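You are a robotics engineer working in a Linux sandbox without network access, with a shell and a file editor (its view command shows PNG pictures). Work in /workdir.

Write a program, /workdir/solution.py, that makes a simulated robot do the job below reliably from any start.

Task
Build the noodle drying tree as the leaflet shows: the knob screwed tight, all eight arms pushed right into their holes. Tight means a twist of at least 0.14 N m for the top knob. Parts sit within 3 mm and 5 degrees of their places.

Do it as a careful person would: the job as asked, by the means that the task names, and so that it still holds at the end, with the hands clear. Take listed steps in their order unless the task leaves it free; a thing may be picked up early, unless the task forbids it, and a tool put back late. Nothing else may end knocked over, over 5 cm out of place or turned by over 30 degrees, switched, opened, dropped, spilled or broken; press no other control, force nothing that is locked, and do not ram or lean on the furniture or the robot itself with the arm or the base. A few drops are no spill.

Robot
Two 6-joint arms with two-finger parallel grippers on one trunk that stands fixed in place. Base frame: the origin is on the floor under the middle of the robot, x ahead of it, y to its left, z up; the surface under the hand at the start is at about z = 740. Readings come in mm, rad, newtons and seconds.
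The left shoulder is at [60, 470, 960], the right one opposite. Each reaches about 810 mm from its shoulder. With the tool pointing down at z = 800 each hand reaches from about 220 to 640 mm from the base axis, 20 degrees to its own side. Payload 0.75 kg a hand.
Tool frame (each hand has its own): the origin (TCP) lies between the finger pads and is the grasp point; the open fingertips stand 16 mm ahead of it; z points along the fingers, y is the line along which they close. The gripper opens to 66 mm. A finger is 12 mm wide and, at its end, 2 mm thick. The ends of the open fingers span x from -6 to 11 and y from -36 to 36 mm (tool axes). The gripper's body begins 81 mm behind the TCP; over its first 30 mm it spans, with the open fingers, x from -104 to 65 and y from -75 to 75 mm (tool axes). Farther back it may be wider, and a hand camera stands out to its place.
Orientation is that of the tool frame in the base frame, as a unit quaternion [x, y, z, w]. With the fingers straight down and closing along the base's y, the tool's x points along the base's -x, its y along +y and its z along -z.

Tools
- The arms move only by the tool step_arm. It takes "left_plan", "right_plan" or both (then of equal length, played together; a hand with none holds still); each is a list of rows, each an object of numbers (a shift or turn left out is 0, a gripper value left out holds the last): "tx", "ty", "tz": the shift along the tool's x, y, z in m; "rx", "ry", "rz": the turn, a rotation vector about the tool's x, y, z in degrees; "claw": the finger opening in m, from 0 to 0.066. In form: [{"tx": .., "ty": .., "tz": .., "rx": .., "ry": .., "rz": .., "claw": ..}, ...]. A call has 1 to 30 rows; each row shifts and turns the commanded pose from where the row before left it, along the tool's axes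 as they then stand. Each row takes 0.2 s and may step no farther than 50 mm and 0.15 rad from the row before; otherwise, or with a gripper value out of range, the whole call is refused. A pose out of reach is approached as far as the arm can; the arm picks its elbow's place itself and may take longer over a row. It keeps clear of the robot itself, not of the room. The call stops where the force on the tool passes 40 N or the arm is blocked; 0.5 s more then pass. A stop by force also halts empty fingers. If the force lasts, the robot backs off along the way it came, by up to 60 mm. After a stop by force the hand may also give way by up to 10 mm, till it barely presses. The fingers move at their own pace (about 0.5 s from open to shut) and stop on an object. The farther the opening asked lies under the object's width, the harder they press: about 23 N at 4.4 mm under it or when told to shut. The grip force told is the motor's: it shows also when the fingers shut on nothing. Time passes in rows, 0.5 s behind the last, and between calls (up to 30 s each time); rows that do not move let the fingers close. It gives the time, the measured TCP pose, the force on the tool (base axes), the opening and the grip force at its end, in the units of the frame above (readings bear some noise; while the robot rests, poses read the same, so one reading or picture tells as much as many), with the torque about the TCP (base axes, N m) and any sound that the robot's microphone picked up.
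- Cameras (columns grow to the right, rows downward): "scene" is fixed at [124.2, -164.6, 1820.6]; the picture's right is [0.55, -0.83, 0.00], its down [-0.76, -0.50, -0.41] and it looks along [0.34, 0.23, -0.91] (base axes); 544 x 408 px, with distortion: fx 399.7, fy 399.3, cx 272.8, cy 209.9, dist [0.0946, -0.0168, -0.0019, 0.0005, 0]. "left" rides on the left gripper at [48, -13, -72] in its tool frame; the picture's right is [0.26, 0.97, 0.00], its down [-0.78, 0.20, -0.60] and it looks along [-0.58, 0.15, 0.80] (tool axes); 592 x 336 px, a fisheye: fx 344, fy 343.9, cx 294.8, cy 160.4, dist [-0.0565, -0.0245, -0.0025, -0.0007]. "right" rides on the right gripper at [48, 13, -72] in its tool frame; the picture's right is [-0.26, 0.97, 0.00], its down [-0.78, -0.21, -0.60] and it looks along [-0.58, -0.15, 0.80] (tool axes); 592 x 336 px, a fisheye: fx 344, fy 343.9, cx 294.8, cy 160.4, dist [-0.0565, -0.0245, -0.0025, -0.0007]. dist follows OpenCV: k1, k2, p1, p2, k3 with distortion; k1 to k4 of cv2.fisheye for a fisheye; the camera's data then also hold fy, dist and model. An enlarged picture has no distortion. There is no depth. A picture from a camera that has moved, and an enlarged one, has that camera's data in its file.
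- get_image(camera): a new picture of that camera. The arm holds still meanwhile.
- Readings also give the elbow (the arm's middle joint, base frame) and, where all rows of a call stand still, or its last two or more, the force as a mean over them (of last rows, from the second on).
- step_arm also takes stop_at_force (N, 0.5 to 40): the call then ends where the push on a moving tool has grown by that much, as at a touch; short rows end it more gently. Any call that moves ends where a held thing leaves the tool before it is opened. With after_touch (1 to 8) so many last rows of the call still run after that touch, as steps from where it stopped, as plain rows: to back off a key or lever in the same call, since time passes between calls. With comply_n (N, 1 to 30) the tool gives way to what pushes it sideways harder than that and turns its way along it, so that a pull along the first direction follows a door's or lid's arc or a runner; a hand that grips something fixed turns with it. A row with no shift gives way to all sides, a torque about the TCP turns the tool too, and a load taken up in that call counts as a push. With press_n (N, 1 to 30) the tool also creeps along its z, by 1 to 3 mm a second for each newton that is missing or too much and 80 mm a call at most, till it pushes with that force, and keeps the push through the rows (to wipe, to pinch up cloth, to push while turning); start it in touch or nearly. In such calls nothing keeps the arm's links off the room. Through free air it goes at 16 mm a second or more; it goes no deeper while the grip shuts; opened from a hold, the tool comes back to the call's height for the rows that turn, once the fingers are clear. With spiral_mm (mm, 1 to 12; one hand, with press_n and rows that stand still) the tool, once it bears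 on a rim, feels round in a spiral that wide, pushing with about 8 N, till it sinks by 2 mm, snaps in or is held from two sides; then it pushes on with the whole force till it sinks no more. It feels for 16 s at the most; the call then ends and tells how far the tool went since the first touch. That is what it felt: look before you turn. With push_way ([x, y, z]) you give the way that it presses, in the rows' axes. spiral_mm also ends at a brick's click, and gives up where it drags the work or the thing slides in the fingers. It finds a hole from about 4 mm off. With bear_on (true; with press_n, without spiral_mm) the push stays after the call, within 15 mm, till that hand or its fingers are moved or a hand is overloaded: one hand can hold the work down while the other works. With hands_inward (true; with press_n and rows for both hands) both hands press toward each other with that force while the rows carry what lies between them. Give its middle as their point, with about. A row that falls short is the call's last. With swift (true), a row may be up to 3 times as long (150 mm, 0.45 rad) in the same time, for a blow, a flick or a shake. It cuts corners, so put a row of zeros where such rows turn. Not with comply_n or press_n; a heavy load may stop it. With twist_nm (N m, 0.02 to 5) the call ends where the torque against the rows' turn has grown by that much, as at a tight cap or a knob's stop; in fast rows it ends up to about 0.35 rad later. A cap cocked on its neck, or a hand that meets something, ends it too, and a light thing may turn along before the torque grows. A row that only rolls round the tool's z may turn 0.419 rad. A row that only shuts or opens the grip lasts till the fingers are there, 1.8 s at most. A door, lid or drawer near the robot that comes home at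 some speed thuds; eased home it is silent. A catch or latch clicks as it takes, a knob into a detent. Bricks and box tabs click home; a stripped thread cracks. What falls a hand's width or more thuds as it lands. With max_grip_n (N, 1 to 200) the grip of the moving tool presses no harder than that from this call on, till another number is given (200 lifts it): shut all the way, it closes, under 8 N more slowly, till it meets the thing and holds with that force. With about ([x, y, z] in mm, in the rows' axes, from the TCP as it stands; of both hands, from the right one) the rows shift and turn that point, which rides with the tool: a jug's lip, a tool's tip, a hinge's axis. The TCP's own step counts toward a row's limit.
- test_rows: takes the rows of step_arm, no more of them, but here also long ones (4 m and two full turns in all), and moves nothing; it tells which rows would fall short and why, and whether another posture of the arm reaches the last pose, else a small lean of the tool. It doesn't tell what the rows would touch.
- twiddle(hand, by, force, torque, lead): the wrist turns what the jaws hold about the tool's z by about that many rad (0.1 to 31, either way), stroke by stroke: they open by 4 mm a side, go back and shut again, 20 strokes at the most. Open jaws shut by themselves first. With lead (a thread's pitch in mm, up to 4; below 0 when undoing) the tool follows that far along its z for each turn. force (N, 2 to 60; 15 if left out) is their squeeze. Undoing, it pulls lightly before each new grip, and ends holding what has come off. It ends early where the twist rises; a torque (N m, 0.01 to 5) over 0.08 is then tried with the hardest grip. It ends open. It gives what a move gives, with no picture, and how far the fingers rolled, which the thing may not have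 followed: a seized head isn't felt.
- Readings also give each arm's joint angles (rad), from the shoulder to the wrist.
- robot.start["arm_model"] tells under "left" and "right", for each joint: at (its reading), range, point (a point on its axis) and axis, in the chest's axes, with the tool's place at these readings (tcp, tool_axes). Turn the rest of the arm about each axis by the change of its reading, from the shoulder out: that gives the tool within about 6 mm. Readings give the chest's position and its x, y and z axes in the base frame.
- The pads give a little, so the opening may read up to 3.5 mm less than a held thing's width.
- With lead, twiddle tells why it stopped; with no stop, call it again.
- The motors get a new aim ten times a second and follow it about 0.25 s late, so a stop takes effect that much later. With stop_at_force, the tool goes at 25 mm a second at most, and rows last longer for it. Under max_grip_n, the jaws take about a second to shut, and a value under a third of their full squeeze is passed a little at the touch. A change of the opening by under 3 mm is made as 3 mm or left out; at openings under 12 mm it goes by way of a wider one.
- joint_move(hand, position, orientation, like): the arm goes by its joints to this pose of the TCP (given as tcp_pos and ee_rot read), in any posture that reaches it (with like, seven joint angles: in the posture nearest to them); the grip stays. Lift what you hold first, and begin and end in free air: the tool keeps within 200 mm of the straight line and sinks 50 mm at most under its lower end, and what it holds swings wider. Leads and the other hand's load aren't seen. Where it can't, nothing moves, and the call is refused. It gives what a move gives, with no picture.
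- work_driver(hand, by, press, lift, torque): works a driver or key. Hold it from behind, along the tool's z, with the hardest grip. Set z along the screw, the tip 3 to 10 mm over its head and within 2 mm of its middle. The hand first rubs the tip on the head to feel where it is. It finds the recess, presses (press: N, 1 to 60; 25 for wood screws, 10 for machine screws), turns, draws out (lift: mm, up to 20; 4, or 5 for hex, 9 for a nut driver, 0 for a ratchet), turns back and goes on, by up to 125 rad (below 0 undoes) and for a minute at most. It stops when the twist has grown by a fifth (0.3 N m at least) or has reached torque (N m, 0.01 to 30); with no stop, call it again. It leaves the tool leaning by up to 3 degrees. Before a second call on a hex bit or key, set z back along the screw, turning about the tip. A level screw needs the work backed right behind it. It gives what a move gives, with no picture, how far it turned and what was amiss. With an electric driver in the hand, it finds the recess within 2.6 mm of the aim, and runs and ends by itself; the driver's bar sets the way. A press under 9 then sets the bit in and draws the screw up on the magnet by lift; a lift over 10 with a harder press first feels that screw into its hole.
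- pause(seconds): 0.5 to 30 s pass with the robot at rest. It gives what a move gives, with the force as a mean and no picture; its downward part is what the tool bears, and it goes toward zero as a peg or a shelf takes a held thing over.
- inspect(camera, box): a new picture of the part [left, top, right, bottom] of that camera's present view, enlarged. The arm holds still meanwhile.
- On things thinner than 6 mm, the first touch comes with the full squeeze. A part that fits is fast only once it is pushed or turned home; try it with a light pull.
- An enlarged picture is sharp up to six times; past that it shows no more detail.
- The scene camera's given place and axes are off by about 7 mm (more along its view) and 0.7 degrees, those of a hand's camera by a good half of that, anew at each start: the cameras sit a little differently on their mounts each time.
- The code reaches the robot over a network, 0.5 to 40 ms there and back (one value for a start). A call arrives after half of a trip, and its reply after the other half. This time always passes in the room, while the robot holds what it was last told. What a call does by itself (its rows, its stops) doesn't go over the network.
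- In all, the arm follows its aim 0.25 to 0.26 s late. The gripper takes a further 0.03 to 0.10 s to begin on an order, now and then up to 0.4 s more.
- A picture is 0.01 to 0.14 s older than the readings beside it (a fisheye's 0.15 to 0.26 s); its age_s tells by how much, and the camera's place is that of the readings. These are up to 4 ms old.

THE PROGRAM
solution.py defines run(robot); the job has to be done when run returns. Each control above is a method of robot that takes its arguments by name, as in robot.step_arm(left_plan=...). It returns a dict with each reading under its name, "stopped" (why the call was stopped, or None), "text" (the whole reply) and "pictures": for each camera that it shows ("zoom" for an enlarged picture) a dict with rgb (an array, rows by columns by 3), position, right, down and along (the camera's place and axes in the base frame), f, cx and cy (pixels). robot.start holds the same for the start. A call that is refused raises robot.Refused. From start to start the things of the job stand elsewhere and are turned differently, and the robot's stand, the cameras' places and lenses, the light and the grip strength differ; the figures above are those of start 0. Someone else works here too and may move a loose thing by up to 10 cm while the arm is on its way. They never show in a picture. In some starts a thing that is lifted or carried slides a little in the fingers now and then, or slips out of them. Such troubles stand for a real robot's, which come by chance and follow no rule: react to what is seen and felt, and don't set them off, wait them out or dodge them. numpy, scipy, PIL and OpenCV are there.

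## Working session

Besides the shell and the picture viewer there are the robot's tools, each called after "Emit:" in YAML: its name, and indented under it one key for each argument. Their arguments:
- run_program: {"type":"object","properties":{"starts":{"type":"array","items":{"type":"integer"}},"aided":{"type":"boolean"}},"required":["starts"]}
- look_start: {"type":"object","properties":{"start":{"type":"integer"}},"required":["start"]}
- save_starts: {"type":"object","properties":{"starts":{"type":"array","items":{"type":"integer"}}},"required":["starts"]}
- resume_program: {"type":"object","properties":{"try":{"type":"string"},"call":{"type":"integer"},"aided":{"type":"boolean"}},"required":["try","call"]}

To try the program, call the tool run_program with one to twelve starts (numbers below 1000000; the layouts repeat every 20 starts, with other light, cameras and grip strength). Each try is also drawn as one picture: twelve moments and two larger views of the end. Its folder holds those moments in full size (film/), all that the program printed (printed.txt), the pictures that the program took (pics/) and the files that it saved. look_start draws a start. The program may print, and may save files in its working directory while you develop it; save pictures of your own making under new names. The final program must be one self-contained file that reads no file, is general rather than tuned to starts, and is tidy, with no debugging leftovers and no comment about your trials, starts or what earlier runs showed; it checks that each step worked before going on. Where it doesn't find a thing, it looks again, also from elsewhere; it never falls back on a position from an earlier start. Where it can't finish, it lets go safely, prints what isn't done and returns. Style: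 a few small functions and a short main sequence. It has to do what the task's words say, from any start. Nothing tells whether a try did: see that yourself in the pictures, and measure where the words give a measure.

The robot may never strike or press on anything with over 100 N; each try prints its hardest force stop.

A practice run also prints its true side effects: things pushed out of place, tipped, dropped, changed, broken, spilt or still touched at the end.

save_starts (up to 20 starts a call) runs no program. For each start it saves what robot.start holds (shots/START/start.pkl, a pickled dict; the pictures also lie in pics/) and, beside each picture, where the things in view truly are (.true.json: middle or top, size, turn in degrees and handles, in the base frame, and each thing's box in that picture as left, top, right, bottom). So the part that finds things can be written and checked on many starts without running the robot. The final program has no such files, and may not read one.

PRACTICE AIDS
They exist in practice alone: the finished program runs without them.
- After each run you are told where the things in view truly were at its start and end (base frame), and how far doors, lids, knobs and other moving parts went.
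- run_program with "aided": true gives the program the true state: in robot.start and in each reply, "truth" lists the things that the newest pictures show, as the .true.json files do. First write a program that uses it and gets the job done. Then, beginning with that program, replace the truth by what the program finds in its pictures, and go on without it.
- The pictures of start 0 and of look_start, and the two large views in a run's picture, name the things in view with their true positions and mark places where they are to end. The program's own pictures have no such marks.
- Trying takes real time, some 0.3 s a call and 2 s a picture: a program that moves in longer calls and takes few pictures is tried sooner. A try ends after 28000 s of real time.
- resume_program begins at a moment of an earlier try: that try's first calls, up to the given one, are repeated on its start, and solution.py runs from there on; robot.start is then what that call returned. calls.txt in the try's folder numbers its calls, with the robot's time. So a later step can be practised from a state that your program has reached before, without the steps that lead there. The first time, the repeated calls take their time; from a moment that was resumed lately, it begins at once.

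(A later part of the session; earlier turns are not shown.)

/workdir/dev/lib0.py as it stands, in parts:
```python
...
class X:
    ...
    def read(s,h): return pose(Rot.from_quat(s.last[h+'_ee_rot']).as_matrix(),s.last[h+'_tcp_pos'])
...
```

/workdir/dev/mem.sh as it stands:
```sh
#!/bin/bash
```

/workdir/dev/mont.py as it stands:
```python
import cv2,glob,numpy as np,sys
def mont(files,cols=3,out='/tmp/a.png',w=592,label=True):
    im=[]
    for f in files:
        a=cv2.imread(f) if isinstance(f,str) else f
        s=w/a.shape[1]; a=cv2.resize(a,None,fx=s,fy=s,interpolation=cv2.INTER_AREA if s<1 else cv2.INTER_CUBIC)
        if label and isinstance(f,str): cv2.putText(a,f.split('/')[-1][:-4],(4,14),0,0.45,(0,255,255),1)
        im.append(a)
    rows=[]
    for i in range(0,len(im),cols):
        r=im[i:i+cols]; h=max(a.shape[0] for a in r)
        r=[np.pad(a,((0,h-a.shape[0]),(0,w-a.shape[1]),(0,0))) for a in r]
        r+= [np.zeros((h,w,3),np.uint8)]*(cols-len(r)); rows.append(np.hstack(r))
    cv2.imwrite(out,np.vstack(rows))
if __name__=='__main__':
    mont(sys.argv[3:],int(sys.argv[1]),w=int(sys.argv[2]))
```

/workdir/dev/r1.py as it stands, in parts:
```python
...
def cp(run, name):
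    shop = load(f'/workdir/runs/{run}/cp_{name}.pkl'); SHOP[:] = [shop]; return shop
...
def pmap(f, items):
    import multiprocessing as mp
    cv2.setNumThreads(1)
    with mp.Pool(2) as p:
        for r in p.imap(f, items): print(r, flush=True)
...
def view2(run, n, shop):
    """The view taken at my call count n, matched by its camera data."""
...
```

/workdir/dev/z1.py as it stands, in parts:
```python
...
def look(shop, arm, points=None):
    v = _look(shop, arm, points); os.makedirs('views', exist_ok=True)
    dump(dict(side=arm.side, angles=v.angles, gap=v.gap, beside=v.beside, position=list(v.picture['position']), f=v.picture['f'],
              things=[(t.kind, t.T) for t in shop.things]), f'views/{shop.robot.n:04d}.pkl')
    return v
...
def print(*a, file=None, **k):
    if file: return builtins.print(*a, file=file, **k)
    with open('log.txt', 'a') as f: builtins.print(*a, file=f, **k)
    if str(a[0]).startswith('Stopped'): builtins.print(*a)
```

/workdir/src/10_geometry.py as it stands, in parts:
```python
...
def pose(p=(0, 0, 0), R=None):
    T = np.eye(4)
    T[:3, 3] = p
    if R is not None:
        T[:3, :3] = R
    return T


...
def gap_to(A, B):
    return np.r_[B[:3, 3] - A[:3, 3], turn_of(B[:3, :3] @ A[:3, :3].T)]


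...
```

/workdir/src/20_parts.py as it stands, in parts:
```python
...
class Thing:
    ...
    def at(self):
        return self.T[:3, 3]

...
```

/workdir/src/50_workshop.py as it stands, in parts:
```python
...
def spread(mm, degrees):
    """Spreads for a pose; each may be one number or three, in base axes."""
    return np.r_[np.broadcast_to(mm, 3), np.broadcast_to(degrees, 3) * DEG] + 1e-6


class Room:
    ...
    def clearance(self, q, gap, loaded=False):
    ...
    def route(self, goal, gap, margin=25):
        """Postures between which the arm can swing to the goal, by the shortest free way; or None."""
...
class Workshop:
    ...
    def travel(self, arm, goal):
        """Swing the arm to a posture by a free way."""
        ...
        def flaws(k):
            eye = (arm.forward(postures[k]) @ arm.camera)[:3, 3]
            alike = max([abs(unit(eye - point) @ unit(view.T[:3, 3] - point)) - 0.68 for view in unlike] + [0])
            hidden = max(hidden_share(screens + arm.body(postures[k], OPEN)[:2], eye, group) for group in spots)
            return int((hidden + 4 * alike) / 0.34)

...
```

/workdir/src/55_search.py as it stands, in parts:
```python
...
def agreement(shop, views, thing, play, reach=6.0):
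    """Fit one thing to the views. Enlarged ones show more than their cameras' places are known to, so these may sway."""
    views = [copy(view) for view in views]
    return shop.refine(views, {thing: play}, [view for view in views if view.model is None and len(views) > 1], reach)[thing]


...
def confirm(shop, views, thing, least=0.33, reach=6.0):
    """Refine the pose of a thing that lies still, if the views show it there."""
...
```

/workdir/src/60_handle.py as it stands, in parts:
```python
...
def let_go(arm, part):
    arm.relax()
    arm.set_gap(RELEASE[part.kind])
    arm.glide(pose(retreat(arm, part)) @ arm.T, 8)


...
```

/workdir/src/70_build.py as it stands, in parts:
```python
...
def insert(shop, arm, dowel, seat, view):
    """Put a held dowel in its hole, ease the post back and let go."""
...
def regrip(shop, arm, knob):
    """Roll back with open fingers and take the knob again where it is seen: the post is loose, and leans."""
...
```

View /tmp/a.png

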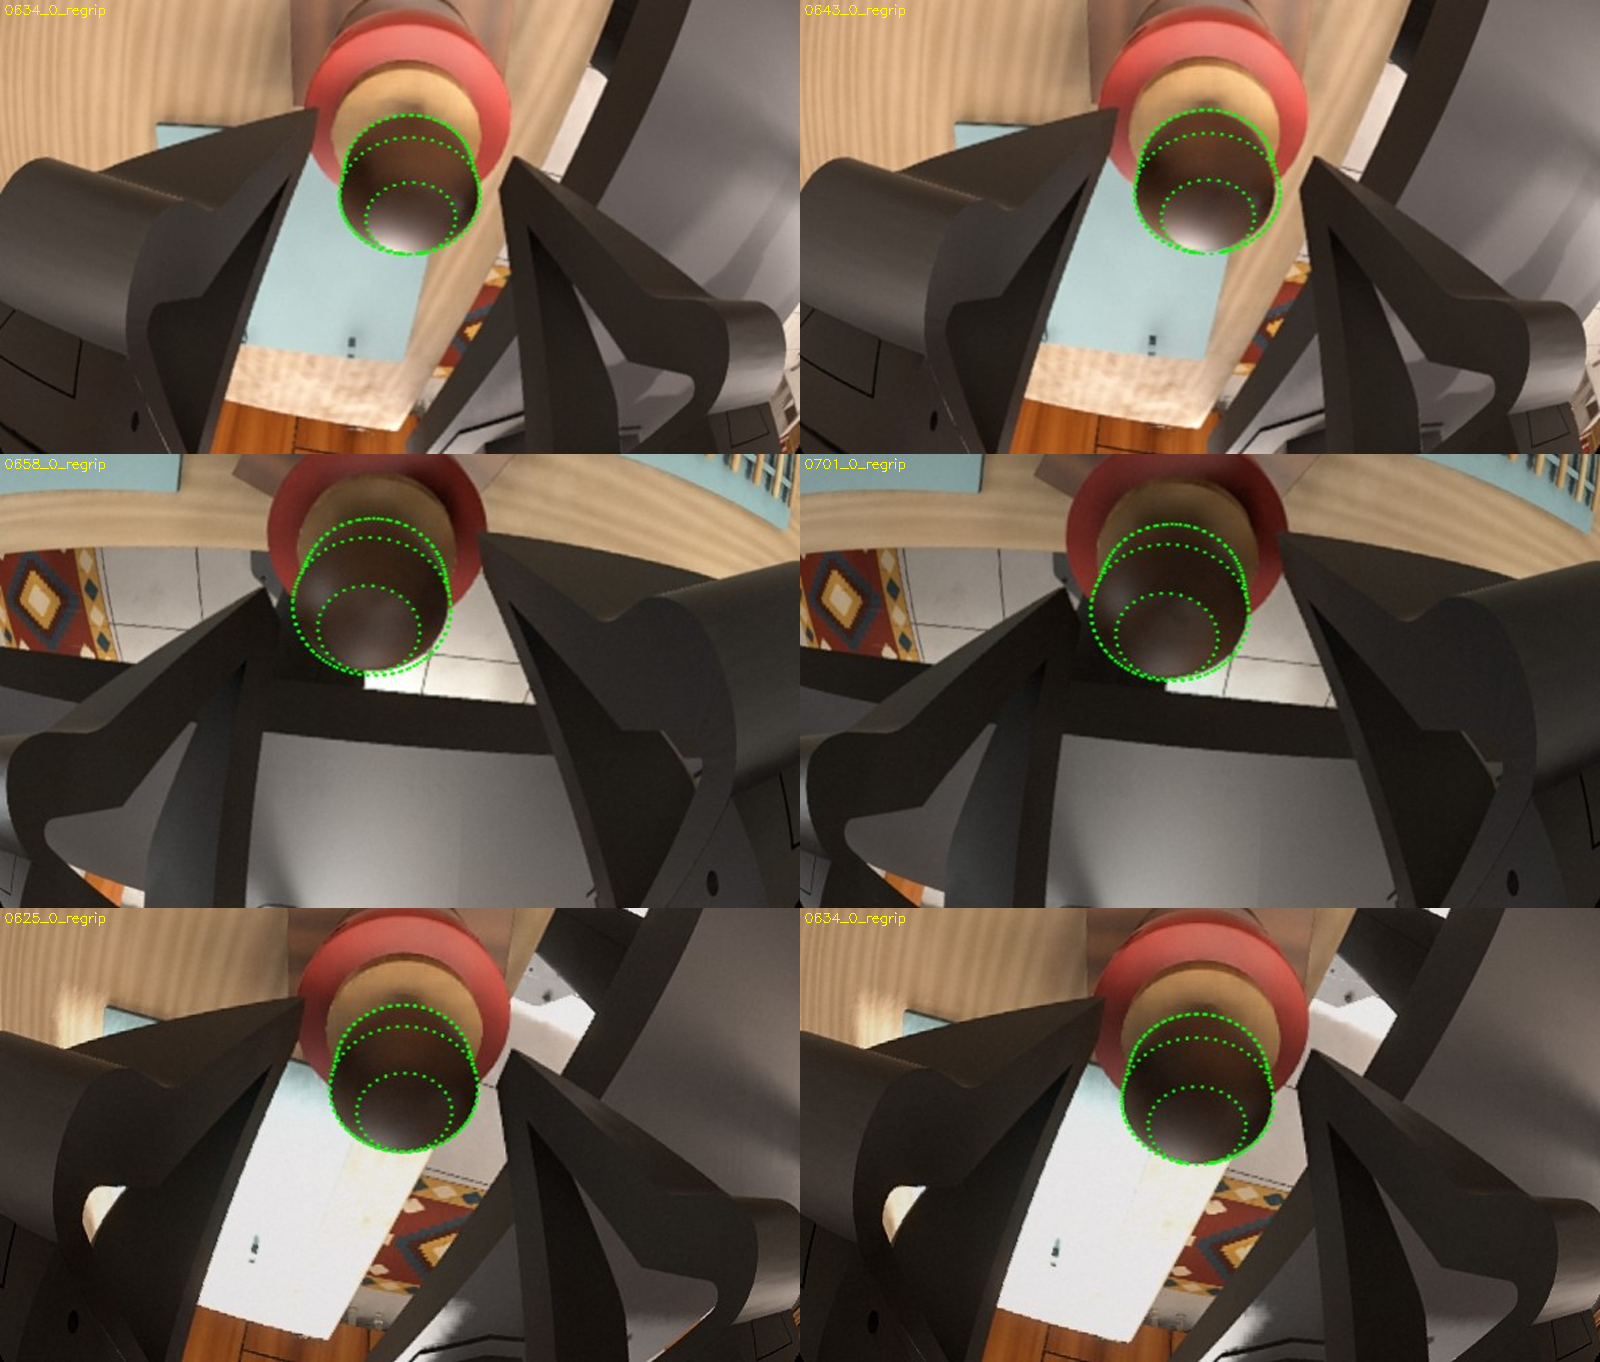

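```bash
cd /workdir; cat dev/lib.py; cat > /tmp/k1.py <<'E'
exec(open('/workdir/dev/r1.py').read())
import re
def one(run):
    out=[]
    shop=cp(run,8)
    for f in sorted(glob.glob(f'/workdir/runs/{run}/dbg/*regrip.jpg')):
        n=int(os.path.basename(f)[:4])
        try: v=view2(run,n,shop)
        except Exception as e: out.append(f'{n} {e!r}'); continue
        then=dict((k,T) for k,T in v.then)
        for t in shop.things:
            if t.kind in then and t.kind!='dowel':
                t.carrier=None; t.T=then[t.kind]
        knob=shop['knob']; T0=knob.T; s=f'{run} {n} z {T0[2,3]-shop["post"].at[2]:.1f}'
        for sp in ([4,4,0.8],[4,4,3],[4,4,6]):
            knob.T=T0; r=agreement(shop,[v],knob,spread(sp,0.7),8); s+=f' | {r:.2f} {gap_to(T0,knob.T)[:3].round(1)}'
        for d in ([25,0,0],[0,25,0],[-25,0,0]):
            knob.T=pose(d)@T0; r=agreement(shop,[v],knob,spread([4,4,3],0.7),8); s+=f' f{r:.2f}'
        out.append(s)
    return '\n'.join(out)
pmap(one,[f'050_start{k}' for k in (22,25,26,28,29,30,31)])
E
python3 /tmp/k1.py
```

```text
import glob,sys,pickle,json,os
for _f in sorted(glob.glob('/workdir/src/*.py')): exec(compile(open(_f).read(),_f,'exec'))
sys.path.insert(0,'/workdir/dev')
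from mont import mont
np.set_printoptions(precision=2,suppress=True,linewidth=170)
def shot(n): return pickle.load(open(f'/workdir/shots/{n}/start.pkl','rb'))
def rect(v,x=(150,1000),y=(-700,750),z=740,res=3):
    X,Y=np.meshgrid(np.arange(x[1],x[0],-res),np.arange(y[1],y[0],-res),indexing='ij')
    p=v.pixels_of(np.stack([X,Y,0*X+z],-1)).astype(np.float32)
    im=cv2.remap(v.picture['rgb'][:,:,::-1].copy(),p,None,cv2.INTER_CUBIC)
    for a in range(200,x[1],100):
        for b in range(-700,y[1],100): cv2.circle(im,(int((y[1]-b)/res),int((x[1]-a)/res)),2 if (b==0 or a==500) else 1,(255,0,0),-1)
    return im
exec(compile(open('/workdir/dev/hooks.py').read(),'hooks','exec'))
050_start22 629 z 128.4 | 0.53 [-0.4  1.4 -0.3] | 0.55 [-0.5  1.3 -0.5] | 0.55 [-0.5  1.3 -0.6] f0.13 f0.21 f0.10
050_start22 643 z 126.9 | 0.57 [-1.2  1.2  0.2] | 0.57 [-1.1  1.2  0.3] | 0.57 [-1.1  1.2  0.3] f0.14 f0.20 f0.10
050_start22 653 z 125.5 | 0.54 [-1.7 -0.2  0.4] | 0.57 [-1.5 -0.2  0.8] | 0.57 [-1.5 -0.2  0.8] f0.14 f0.15 f0.10
050_start22 663 z 124.4 | 0.51 [0.1 1.5 0.6] | 0.56 [0.3 1.5 1.1] | 0.56 [0.3 1.5 1.1] f0.12 f0.22 f0.10
050_start22 672 z 124.0 | 0.54 [-0.5  0.5  0.4] | 0.55 [-0.4  0.5  0.6] | 0.55 [-0.3  0.5  0.7] f0.14 f0.14 f0.10
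050_start22 681 z 123.2 | 0.53 [-0.8  0.   0.4] | 0.56 [-0.6  0.1  0.8] | 0.56 [-0.6  0.1  0.8] f0.11 f0.13 f0.09
050_start22 689 z 122.9 | 0.56 [0.4 1.5 0.1] | 0.57 [0.5 1.5 0.2] | 0.57 [0.5 1.5 0.2] f0.11 f0.19 f0.10
050_start25 658 z 130.1 | 0.22 [ 3.7 -1.7 -0.8] | 0.54 [ 2.7 -1.6 -3.5] | 0.54 [ 2.6 -1.6 -3.7] f0.20 f0.20 f0.08
050_start25 701 z 129.0 | 0.33 [ 2.  -0.6 -1.1] | 0.55 [ 1.3 -0.6 -2.8] | 0.55 [ 1.3 -0.6 -2.9] f0.19 f0.16 f0.08
050_start25 712 z 127.9 | 0.38 [ 0.9  0.2 -1.1] | 0.54 [ 0.3  0.1 -2.3] | 0.55 [ 0.3  0.1 -2.4] f0.19 f0.18 f0.07
050_start25 721 z 126.2 | 0.48 [ 1.6 -0.  -0.7] | 0.55 [ 1.3 -0.  -1.4] | 0.55 [ 1.2 -0.  -1.4] f0.17 f0.19 f0.06
050_start25 730 z 124.9 | 0.49 [ 1.2 -1.  -0.6] | 0.54 [ 0.9 -1.  -1.2] | 0.54 [ 0.9 -1.  -1.2] f0.19 f0.19 f0.09
050_start25 738 z 124.0 | 0.50 [ 1.5 -0.5 -0.4] | 0.52 [ 1.3 -0.6 -0.7] | 0.52 [ 1.3 -0.6 -0.7] f0.17 f0.19 f0.09
050_start25 750 z 122.6 | 0.54 [ 1.2 -1.2 -0.3] | 0.54 [ 1.1 -1.2 -0.4] | 0.54 [ 1.1 -1.3 -0.5] f0.18 f0.21 f0.10
050_start25 760 z 121.3 | 0.54 [ 2.  -1.2  0.1] | 0.54 [ 2.  -1.2  0.2] | 0.54 [ 2.  -1.2  0.2] f0.16 f0.23 f0.08
050_start26 776 z 127.9 | 0.64 [-0.8  2.2  0.4] | 0.65 [-0.8  2.   0.7] | 0.65 [-0.7  2.   0.7] f0.18 f0.14 f0.23
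050_start26 786 z 127.3 | 0.65 [0.8 0.7 0.1] | 0.66 [0.9 0.7 0.2] | 0.66 [0.9 0.7 0.2] f0.20 f0.15 f0.25
050_start26 796 z 126.4 | 0.63 [1.  0.1 0.1] | 0.63 [1.  0.1 0.2] | 0.63 [1.  0.1 0.2] f0.20 f0.18 f0.23
050_start26 805 z 125.5 | 0.62 [0.6 0.6 0.3] | 0.63 [0.7 0.5 0.6] | 0.63 [0.7 0.5 0.6] f0.18 f0.19 f0.22
050_start26 814 z 124.5 | 0.64 [ 0.8 -0.2  0.3] | 0.65 [ 0.8 -0.3  0.6] | 0.65 [ 0.8 -0.4  0.6] f0.19 f0.21 f0.24
050_start26 824 z 123.9 | 0.59 [0.5 0.7 0.4] | 0.60 [0.6 0.6 0.7] | 0.60 [0.6 0.5 0.7] f0.16 f0.19 f0.19
050_start26 835 z 123.0 | 0.57 [0.9 0.9 0.4] | 0.58 [1.  0.7 0.7] | 0.58 [1.  0.7 0.7] f0.15 f0.18 f0.29
050_start28 671 z 128.5 | 0.57 [-0.4  1.  -0.3] | 0.58 [-0.6  1.  -0.6] | 0.58 [-0.6  1.  -0.7] f0.29 f0.24 f0.19
050_start28 680 z 127.6 | 0.58 [-0.3  0.3  0. ] | 0.58 [-0.3  0.3  0.1] | 0.58 [-0.3  0.3  0.1] f0.28 f0.24 f0.19
050_start28 690 z 126.9 | 0.55 [ 0.4  0.7 -0.2] | 0.56 [ 0.3  0.7 -0.3] | 0.56 [ 0.3  0.7 -0.4] f0.29 f0.26 f0.16
050_start28 700 z 125.7 | 0.58 [0.3 0.1 0.1] | 0.58 [0.3 0.1 0.1] | 0.58 [0.3 0.1 0.1] f0.24 f0.29 f0.16
050_start28 713 z 124.8 | 0.60 [-0.2  1.   0.1] | 0.60 [-0.1  1.   0.2] | 0.60 [-0.1  1.   0.2] f0.28 f0.27 f0.20
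050_start28 724 z 123.8 | 0.57 [-0.9  1.2  0.3] | 0.58 [-0.8  1.2  0.5] | 0.58 [-0.8  1.2  0.5] f0.23 f0.30 f0.18
050_start28 735 z 122.9 | 0.56 [0.  0.8 0.2] | 0.57 [0.1 0.8 0.5] | 0.57 [0.2 0.8 0.5] f0.25 f0.28 f0.20
050_start29 625 z 128.1 | 0.62 [-1.7  1.9  0.1] | 0.62 [-1.7  1.9  0.1] | 0.61 [-1.7  1.9  0.1] f0.21 f0.13 f0.18
050_start29 634 z 129.7 | 0.45 [ 1.   2.  -1.1] | 0.62 [ 0.9  2.5 -2. ] | 0.63 [ 0.9  2.6 -2.1] f0.19 f0.13 f0.28
050_start29 648 z 127.7 | 0.54 [ 0.8  1.1 -0.7] | 0.61 [ 0.7  1.4 -1.2] | 0.61 [ 0.7  1.5 -1.2] f0.17 f0.13 f0.25
050_start29 657 z 126.7 | 0.58 [ 0.6  1.9 -0.5] | 0.62 [ 0.6  2.1 -0.9] | 0.62 [ 0.6  2.1 -0.9] f0.20 f0.13 f0.26
050_start29 667 z 125.8 | 0.59 [ 0.   1.2 -0.5] | 0.63 [-0.   1.4 -0.9] | 0.63 [-0.   1.5 -0.9] f0.22 f0.13 f0.26
050_start29 680 z 124.7 | 0.62 [-1.7 -0.8 -0.3] | 0.64 [-1.8 -0.6 -0.6] | 0.64 [-1.8 -0.6 -0.6] f0.20 f0.13 f0.19
050_start29 691 z 123.4 | 0.62 [ 0.4 -0.4 -0.1] | 0.62 [ 0.4 -0.3 -0.2] | 0.62 [ 0.4 -0.3 -0.2] f0.18 f0.09 f0.23
050_start30 567 z 129.0 | 0.64 [ 1.2 -0.7 -0.3] | 0.65 [ 1.2 -0.6 -0.4] | 0.65 [ 1.2 -0.6 -0.4] f0.29 f0.13 f0.18
050_start30 577 z 127.9 | 0.61 [ 1.5  0.6 -0.4] | 0.63 [ 1.5  0.7 -0.7] | 0.63 [ 1.4  0.7 -0.7] f0.23 f0.21 f0.22
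050_start30 588 z 126.7 | 0.64 [0.6 0.3 0.1] | 0.64 [0.6 0.3 0.1] | 0.64 [0.6 0.3 0.1] f0.18 f0.17 f0.21
050_start30 597 z 125.9 | 0.64 [ 1.6  1.7 -0. ] | 0.64 [ 1.6  1.7 -0.1] | 0.64 [ 1.6  1.7 -0.1] f0.19 f0.21 f0.22
050_start30 607 z 124.1 | 0.61 [1.2 0.8 0.6] | 0.63 [1.4 0.6 1. ] | 0.63 [1.4 0.6 1.1] f0.21 f0.19 f0.29
050_start30 617 z 124.4 | 0.64 [ 1.5 -0.3 -0. ] | 0.64 [ 1.5 -0.3 -0. ] | 0.64 [ 1.5 -0.3 -0.1] f0.17 f0.15 f0.25
050_start30 627 z 123.3 | 0.60 [ 0.3 -0.3  0.1] | 0.60 [ 0.3 -0.4  0.2] | 0.60 [ 0.3 -0.4  0.2] f0.11 f0.17 f0.25
050_start31 634 z 130.3 | 0.58 [-1.7  0.8 -1. ] | 0.69 [-1.9  1.2 -1.7] | 0.70 [-1.9  1.2 -1.8] f0.22 f0.12 f0.18
050_start31 643 z 131.7 | 0.20 [-0.5  0.6 -1.3] | 0.67 [-0.6  2.4 -4. ] | 0.69 [-0.6  2.5 -4.2] f0.25 f0.12 f0.18
```

```bash
cd /workdir; python3 - <<'E'
import glob,re,collections
D=collections.defaultdict(list)
for f in glob.glob('runs/04[5-9]*/log.txt')+glob.glob('runs/05*/log.txt')+glob.glob('runs/06*/log.txt'):
    for l in open(f):
        m=re.match(r'\s+fit (\S+) (.*)',l)
        if m:
            for p in m[2].split(' | '):
                k=re.match(r'([a-z ]+) (\d\.\d\d)',p)
                D[m[1],k[1]].append((float(k[2]),f.split('/')[1]))
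for k in sorted(D):
    v=sorted(D[k]); print(k,len(v),'median',v[len(v)//2][0],'low',[(a,b[2:3]+b[9:]) for a,b in v[:5]])
E
```

```text
('height_seen', 'base') 268 median 0.7 low [(0.0, '90'), (0.0, '90'), (0.0, '90'), (0.0, '90'), (0.0, '90')]
('height_seen', 'dowel') 268 median 0.82 low [(0.0, '028'), (0.0, '028'), (0.0, '428'), (0.0, '428'), (0.0, '428')]
('locate', 'dowel') 150 median 0.83 low [(0.05, '028'), (0.05, '028'), (0.06, '028'), (0.06, '028'), (0.06, '028')]
('locate', 'post') 8 median 0.88 low [(0.61, '028'), (0.64, '026'), (0.65, '030'), (0.83, '029'), (0.88, '025')]
('locate', 'washer') 9 median 0.03 low [(0.01, '031'), (0.01, '031'), (0.02, '029'), (0.02, '031'), (0.03, '029')]
('locate_base', 'base') 129 median 0.71 low [(0.57, '028'), (0.6, '023'), (0.6, '028'), (0.6, '028'), (0.61, '023')]
('push_home', 'base') 1 median 0.63 low [(0.63, '228')]
('push_home', 'dowel') 1 median 0.88 low [(0.88, '228')]
('regrip', 'knob') 45 median 0.58 low [(0.2, '031'), (0.23, '025'), (0.33, '025'), (0.38, '025'), (0.45, '029')]
('run', 'base') 9 median 0.41 low [(0.35, '60'), (0.35, '60'), (0.38, '60'), (0.4, '60'), (0.41, '60')]
('run', 'dowel') 9 median 0.39 low [(0.0, '50'), (0.31, '50'), (0.34, '60'), (0.36, '60'), (0.39, '60')]
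('seat_part', 'base') 1 median 0.75 low [(0.75, '528')]
('seat_part', 'dowel') 1 median 0.31 low [(0.31, '528')]
('see_in_hub', 'base') 153 median 0.73 low [(0.58, '030'), (0.59, '030'), (0.59, '030'), (0.61, '022'), (0.61, '030')]
('see_in_hub', 'dowel') 153 median 0.82 low [(0.1, '029'), (0.1, '030'), (0.11, '029'), (0.11, '030'), (0.12, '025')]
('see_on_post', 'base') 55 median 0.7 low [(0.0, '022'), (0.0, '022'), (0.0, '022'), (0.0, '022'), (0.0, '025')]
('see_on_post', 'dark hub') 7 median 0.45 low [(0.39, '025'), (0.43, '026'), (0.43, '031'), (0.45, '030'), (0.47, '022')]
('see_on_post', 'knob') 13 median 0.49 low [(0.46, '025'), (0.47, '026'), (0.47, '028'), (0.48, '022'), (0.48, '028')]
('see_on_post', 'long sleeve') 7 median 0.7 low [(0.61, '028'), (0.65, '026'), (0.69, '029'), (0.7, '025'), (0.7, '031')]
('see_on_post', 'post') 7 median 0.77 low [(0.53, '022'), (0.65, '025'), (0.74, '029'), (0.77, '031'), (0.82, '028')]
('see_on_post', 'red hub') 7 median 0.48 low [(0.45, '025'), (0.45, '026'), (0.46, '031'), (0.48, '028'), (0.52, '029')]
('see_on_post', 'short sleeve') 7 median 0.55 low [(0.47, '026'), (0.52, '031'), (0.55, '022'), (0.55, '029'), (0.57, '028')]
('see_on_post', 'washer') 7 median 0.58 low [(0.51, '026'), (0.58, '029'), (0.58, '030'), (0.58, '031'), (0.65, '025')]
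('sight', 'base') 147 median 0.72 low [(0.0, '022'), (0.0, '022'), (0.0, '022'), (0.0, '022'), (0.0, '022')]
('sight', 'dark hub') 7 median 0.48 low [(0.43, '029'), (0.47, '028'), (0.47, '030'), (0.48, '022'), (0.5, '026')]
('sight', 'dowel') 91 median 0.85 low [(0.7, '028'), (0.72, '022'), (0.74, '026'), (0.74, '028'), (0.76, '030')]
('sight', 'knob') 11 median 0.4 low [(0.34, '025'), (0.37, '025'), (0.39, '028'), (0.4, '022'), (0.4, '025')]
('sight', 'long sleeve') 7 median 0.75 low [(0.69, '028'), (0.7, '026'), (0.72, '031'), (0.75, '030'), (0.76, '022')]
('sight', 'post') 10 median 0.56 low [(0.42, '023'), (0.45, '022'), (0.47, '023'), (0.48, '023'), (0.49, '025')]
('sight', 'red hub') 7 median 0.48 low [(0.45, '022'), (0.45, '030'), (0.47, '029'), (0.48, '028'), (0.5, '031')]
('sight', 'short sleeve') 7 median 0.56 low [(0.49, '028'), (0.54, '031'), (0.56, '022'), (0.56, '026'), (0.6, '029')]
('sight', 'washer') 7 median 0.45 low [(0.34, '025'), (0.37, '022'), (0.45, '028'), (0.45, '029'), (0.45, '030')]
('steadying', 'base') 5 median 0.0 low [(0.0, '428'), (0.0, '428'), (0.0, '428'), (0.0, '428'), (0.0, '428')]
('steadying', 'knob') 7 median 0.42 low [(0.27, '028'), (0.28, '128'), (0.4, '428'), (0.42, '428'), (0.42, '428')]
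('steadying', 'post') 2 median 0.0 low [(0.0, '028'), (0.0, '128')]
('take', 'dark hub') 7 median 0.44 low [(0.36, '022'), (0.44, '026'), (0.44, '028'), (0.44, '031'), (0.45, '025')]
('take', 'dowel') 99 median 0.89 low [(0.47, '128'), (0.55, '025'), (0.6, '026'), (0.64, '026'), (0.67, '026')]
('take', 'knob') 14 median 0.5 low [(0.3, '025'), (0.3, '025'), (0.3, '025'), (0.33, '025'), (0.33, '025')]
('take', 'long sleeve') 7 median 0.68 low [(0.56, '022'), (0.65, '031'), (0.67, '030'), (0.68, '029'), (0.77, '026')]
('take', 'post') 16 median 0.74 low [(0.6, '025'), (0.61, '022'), (0.63, '028'), (0.68, '031'), (0.69, '031')]
('take', 'red hub') 7 median 0.45 low [(0.35, '030'), (0.37, '028'), (0.43, '022'), (0.45, '029'), (0.46, '025')]
('take', 'short sleeve') 7 median 0.51 low [(0.39, '029'), (0.45, '031'), (0.48, '028'), (0.51, '030'), (0.52, '025')]
('take', 'washer') 10 median 0.69 low [(0.02, '031'), (0.2, '029'), (0.43, '028'), (0.49, '026'), (0.54, '030')]
```

```bash
cd /workdir; python3 - <<'E'
import glob,re,collections,numpy as np
for f in sorted(glob.glob('runs/049*/log.txt')+glob.glob('runs/05*/log.txt')+glob.glob('runs/06*/log.txt')):
    o=[]
    for l in open(f):
        m=re.search(r'seated dowel (\w+) \[\s*(\S+)\s+(\S+)\s+(\S+?)\s*\] TRUE h (\S+)',l)
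        if m: o.append((float(m[4]),float(m[5])))
    if o: print(f.split('/')[1],' '.join(f'{a:.1f}/{b:.1f}' for a,b in o))
E
```

```text
049_start0 -0.3/-0.4 0.2/0.0 -0.1/-0.4 0.1/0.0 0.7/0.2 0.1/-1.2 0.9/-0.2 1.9/0.7 0.8/-0.2 0.5/0.6 0.6/0.6 0.1/-0.6 0.3/-0.8 2.1/0.6 1.1/0.8 3.0/2.2 0.1/0.0 3.0/1.6 0.8/-0.2 2.1/0.7 1.3/-0.2 0.7/0.6 0.5/-0.6 0.2/0.2 0.2/-0.1 1.4/0.4 1.1/0.9 1.4/0.1 1.1/-0.2
050_start22 1.6/-0.1 0.8/0.3 -0.0/-0.6 1.2/0.1 -0.2/-0.6 0.2/-1.0 0.3/-0.6 0.3/-0.3 0.5/-0.3 0.2/-0.1 0.2/0.1 0.1/0.1 1.1/0.5 0.2/-0.5 0.6/-0.3 1.5/0.5
050_start25 0.6/-0.1 0.5/-0.2 0.6/-0.2 0.5/-0.1
050_start26 1.0/0.3 0.2/-0.7 0.5/-0.1 0.9/0.2 0.4/-1.0 0.7/0.3 0.6/0.3 0.6/-0.1 0.6/-0.1 0.9/0.8 1.6/0.9 0.3/-0.5 0.9/-0.4 1.2/-0.7 0.1/0.5 0.9/0.9
050_start28 0.3/0.0 0.4/0.0 0.2/0.0 1.2/-0.8 -0.1/0.1 1.1/0.2 1.2/0.8 0.9/-0.7 0.9/-0.7
050_start29 0.2/-0.3 1.0/0.9 3.0/2.2 0.3/0.6 0.4/-0.5 1.0/0.9 0.7/0.9 0.5/0.4 0.4/-1.0 0.5/-1.0 0.7/1.7 2.0/0.5 0.4/-0.4 6.7/5.3 8.7/6.7 3.3/1.6 0.8/-0.9 0.2/-1.0 0.4/0.0 0.7/0.3 0.7/0.5
050_start30 0.4/-0.2 -0.2/0.3 0.6/0.3 -0.1/0.3 0.4/-0.9 0.4/-0.8 1.1/0.2 1.1/0.1 1.1/0.1 1.6/2.1 -0.1/2.1 2.1/1.1 0.6/0.1 -0.1/0.2 0.8/0.3 -0.1/-0.4 1.2/-0.5 1.9/1.1 3.6/2.1 0.8/-0.7 3.2/2.5 0.4/1.4 4.3/3.4 0.6/0.3 0.2/0.5 0.9/1.1 0.5/0.1 1.6/0.1 5.7/4.2 4.8/3.4 0.7/0.4
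051_start28 6.8/5.2 0.4/0.1
057_start28 0.6/-0.6 0.5/-0.6 1.0/0.1 1.6/0.9 0.5/-0.6 0.9/0.1 0.6/0.0 0.7/-0.9 1.0/0.2
062_start28 0.3/-0.7 0.6/0.1
```

```bash
cd /workdir; python3 - <<'E'
import sys; sys.path.insert(0,'dev'); from sub import sub
sub('55', """    if agreement(shop, views, thing, spread([4, 4, 0.8], [0.7, 0.7, 5]), reach) < least:""",
 """    if agreement(shop, views, thing, spread([4, 4, 3 if thing.entered else 0.8], [0.7, 0.7, 5]), reach) < least:""")
sub('30', """EDGE_BIAS = 0.1
""", """EDGE_BIAS = 0.1
# The share of an outline that has to find an edge, where a thing is expected.
SEEN = 0.25
""")
sub('60', "part, 0.3, 8):", "part, SEEN, 8):")
sub('70', "if found.pop(part) > 0.3 and max(found.values()) > 0.3:", "if found.pop(part) > SEEN and max(found.values()) > SEEN:")
sub('70', "shop['knob'])) < 0.3:", "shop['knob'])) < SEEN:")
sub('70', "or max(found.values()) < 0.3:", "or max(found.values()) < SEEN:")
sub('70', "reach=8)[dowel] < 0.3:", "reach=8)[dowel] < SEEN:")
sub('70', """    if not confirm(shop, [shop.look(arm)], knob, 0.25, 8):
        raise""", """    if not confirm(shop, [shop.look(arm)], knob, reach=8):
        let_go(arm, knob)
        raise""")
sub('50', """        for grade, (k, q) in itertools.product(range(3), enumerate(postures)):
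            if flaws(k) == grade and room.clearance(q, gap, True) > 20 and room.route(q, arm.gap):
                self.travel(arm, q)""", """        free = (q for grade in range(3) for k, q in enumerate(postures) if flaws(k) == grade and room.clearance(q, gap, True) > 20)
        for q in itertools.islice(free, 12):
            if room.route(q, arm.gap):
                self.travel(arm, q)""")
E
grep -n "entered" src/*.py
```

```text
src/20_parts.py:66:    One that is not sure has been seen from afar only; one that has entered is started in its seat.
src/20_parts.py:71:        self.sure, self.entered, self.attempts, self.taken_from = sure, False, 0, None
src/55_search.py:110:    if agreement(shop, views, thing, spread([4, 4, 3 if thing.entered else 0.8], [0.7, 0.7, 5]), reach) < least:
src/60_handle.py:104:    return 27 if part.kind == 'knob' and part.entered else 55
src/70_build.py:86:    if part.entered and seat.height(part) < seat.entry + 1:
src/70_build.py:98:    part.entered = True
src/70_build.py:103:    part.entered = False
src/70_build.py:243:    knob.entered = False
src/70_build.py:315:    if not part.entered or part.kind == 'dowel' and seat.height(part) > 8:
src/70_build.py:316:        if part.entered:
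src/70_build.py:402:    if shop.all('base') and not any(part.entered for part in shop.things if isinstance(part.carrier, Arm)):
```

```bash
cd /workdir; free -m; ls -t /tmp/*.txt /tmp/*.log 2>/dev/null | head; ls dev; df -h /workdir /tmp | cat; du -sh runs; (STOP=1 timeout 560 python3 dev/dry.py 1 4 7 12 13 14 2>&1 | cut -c1-330)
```

```text
               total        used        free      shared  buff/cache   available
Mem:            3984         373        3524          13         336        3610
Swap:              0           0           0
/tmp/dry.txt
/tmp/t6.log
a0.py
build.sh
cal1.py
cal2.py
creep.py
d1.py
design.py
dry.py
e1.py
e2.py
e3.py
e4.py
guard.py
hooks.py
lg.sh
lib.py
lib0.py
mem.sh
mont.py
r1.py
res.sh
sub.py
t1.py
t2.py
t3.py
t4.py
t5.py
t6.py
t7.py
v0.py
x1.py
x10.py
x11.py
x12.py
x13.py
x14.py
x2.py
x20.py
x21.py
x22.py
x3.py
x4.py
x5.py
x6.py
x7.py
x7lib.py
x8.py
x9.py
xlib.py
y1.py
z1.py
z2.py
Filesystem      Size  Used Avail Use% Mounted on
/dev/vda        252G  8.4G   73G  11% /
/dev/vda        252G  8.4G   73G  11% /
5.8G	runs
1: cpu 53 moves 400 looks 172 swings 188 lpo lkn lpo llo lda lsh lre lwa lkn rdo ldo rdo rdo ldo rdo rdo rdo ldo rdo (45/-15/0.5) rdo (35/-0/0.3) last: ['done last check of the arms']
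   spot [557.14 122.33 756.  ] -> [377.14 122.33 756.  ] L 471 R 672 ['knob']
4: cpu 50 moves 378 looks 166 swings 180 lpo lpo llo lda lsh lre lwa lkn ldo rdo rdo ldo rdo rdo rdo ldo rdo (45/-45/0.5) rdo (35/-0/0.3) last: ['done last check of the arms']
   spot [479.26  84.26 756.  ] -> [339.26  64.26 756.  ] L 493 R 603 []
7: cpu 46 moves 396 looks 172 swings 194 lpo rpo llo lda lsh lre lwa lkn rkn rdo rdo ldo rdo rdo rdo rdo rdo ldo (35/0/0.3) rdo (35/-0/0.3) last: ['done last check of the arms']
   spot [579.28  -8.18 756.  ] -> [359.28 -48.18 756.  ] L 598 R 517 []
   1x !clear right -9.4 in ['seat_part', 'insert', 'let_go', 'glide']
   1x !clear left -6.5 in ['mount', 'is_seated', 'park', 'travel']
12: cpu 50 moves 378 looks 167 swings 179 lpo lpo llo lda lsh lre lwa lkn rdo rdo rdo ldo rdo rdo rdo ldo rdo (35/-15/0.3) rdo (35/-0/0.3) last: ['done last check of the arms']
   spot [589.7   33.78 756.  ] -> [369.7   53.78 756.  ] L 519 R 608 []
13: cpu 47 moves 373 looks 166 swings 174 lpo lpo llo lda lsh lre lwa lkn rdo rdo rdo ldo rdo rdo rdo ldo rdo (35/-15/0.3) rdo (35/-0/0.3) last: ['done last check of the arms']
   spot [499.75  35.97 756.  ] -> [369.75  45.97 756.  ] L 525 R 602 []
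14: cpu 46 moves 386 looks 166 swings 184 lpo lpo llo lda lsh lre lwa lkn rdo rdo ldo rdo rdo rdo ldo rdo rdo ldo (35/0/0.4) rdo (35/-0/0.3) last: ['done last check of the arms']
   spot [508.58  19.88 756.  ] -> [378.58  59.88 756.  ] L 519 R 618 []
```

```bash
cd /workdir; cat dev/mem.sh; cat dev/d1.py; (V=1 STOP=1 timeout 560 python3 dev/dry.py 7 2>&1 | cut -c1-200 | tail -32)
```

```text
#!/bin/bash
exec(open('/workdir/dev/dry.py').read().split("if __name__")[0])
def why(shop, arm, part, seat, grips, top=12):
    rows=[]; room=Room(shop,arm,[part],None if part.carrier is shop.partner(arm) else shop.partner(arm).rest); later=Room(shop,arm,[part],standing_by(shop,shop.partner(arm),seat)); n=0
    for lean,height,depth in itertools.product(*grips):
        for azimuth in range(0,360,90 if part.kind=='post' else 15):
            grip = pose([0, 0, height], pointing(azimuth * DEG, lean * DEG)) @ pose([-4.5 * (lean != 0), 0, -depth])
            for f,side in enumerate((np.eye(4), FLIP)[:1 if part.kind in ('post', 'knob') or seat.engages(part) else 2]):
                T=part.T@side@grip
                if T[2,2]>-0.15: continue
                q=arm.solve(T); n+=1
                if q is None: continue
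                op=min(WIDTHS[part.kind]+9,66); c=room.clearance(q,op)
                path=arm.straight(q,backed(T,55),14); pc=min(room.clearance(p,op) for p in path) if path else -99
                rows.append((min(c,pc),lean,height,depth,azimuth,f,c,pc,grip))
    print(arm.side,part.kind,part.at,'options',n,'reachable',len(rows))
    for r in sorted(rows,key=lambda r:-r[0])[:top]:
        P=seat.postures(arm,r[-1]); cl=[]
        for _,seat.spin,q in P[:4]:
            path=arm.straight(q,seat.above(0)@r[-1],25); cl.append(round(float(min(later.clearance(p,WIDTHS[part.kind]+6) for p in [q]+path)),1) if path else None)
        print('   lean %d h %.0f d %.0f az %d flip %d clear %.1f path %.1f'%r[1:-1],'seatings',len(P),cl)
def state(n):
    shop=load(f'/tmp/dry{n}.pkl'); SHOP[:]=[shop]; return shop
def blockers(shop,arm,q,gap,without=()):
    out=[]
    for nm,(shape,T) in zip(('f+','f-','palm','forearm'),arm.body(q,gap)):
        for t in shop.things:
            if t in without: continue
            d=shape.distance(apply(inv(T)@t.T,t.shape.skin))
            if d<5: out.append((nm,t.kind,round(float(d),1)))
        for k,(s,N) in enumerate(shop.keep_out):
            d=min(shape.distance(apply(inv(T)@N,s.skin)),s.distance(apply(inv(N)@T,shape.corners)))
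            if d<5: out.append((nm,f'keep{k}',round(float(d),1)))
    return out
def top(shop,extra=(),name='/tmp/a.png'):
    im=np.full((800,1300,3),255,np.uint8)
    def px(p): return np.int32(np.c_[650-p[:,1],850-p[:,0]])
    for s,T,c in [(t.shape,t.T,(0,0,200) if t.kind in KIT else (120,120,120)) for t in shop.things]+[(s,T,(200,150,0)) for s,T in shop.keep_out]+[(s,T,(0,150,0)) for s,T in extra]:
        for so in s.solids: cv2.polylines(im,[cv2.convexHull(px(apply(T,so.corners)))],True,c,1,cv2.LINE_AA)
    cv2.line(im,(0,int(850-shop.table_edge)),(1300,int(850-shop.table_edge)),(0,0,0))
    for a in shop.left,shop.right: cv2.circle(im,tuple(px(a.shoulder[None])[0]),6,(0,0,0),-1)
    cv2.imwrite(name,im); return im
take dark hub left lean 42 h 9 open 66.0 cpu 9
done dark hub
take short sleeve left lean 45 h 7 open 48.0 cpu 11
done short sleeve
take red hub left lean 25 h 8 open 66.0 cpu 14
done red hub
take washer left lean 20 h 16 open 56.0 cpu 17
done washer
take knob left lean 35 h 9 open 46.0 cpu 20
take knob right lean 0 h 10 open 46.0 cpu 22
done knob
take dowel right lean 75 h 17 open 25.0 cpu 24
done arm
take dowel right lean 55 h 20 open 25.0 cpu 26
take dowel left lean 60 h 27 open 25.0 cpu 27
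done arm
take dowel right lean 75 h 17 open 25.0 cpu 30
!clear right -9.4 in ['seat_part', 'insert', 'let_go', 'glide']
!clear left -6.5 in ['mount', 'is_seated', 'park', 'travel']
done arm
take dowel right lean 75 h 26 open 25.0 cpu 31
done arm
take dowel right lean 90 h 24 open 25.0 cpu 34
done arm
take dowel right lean 60 h 7 open 25.0 cpu 35
done arm
take dowel right lean 70 h 27 open 25.0 cpu 38
take dowel left lean 60 h 35 open 25.0 cpu 38
done arm
take dowel right lean 60 h 7 open 25.0 cpu 41
done arm
done last check of the arms
```

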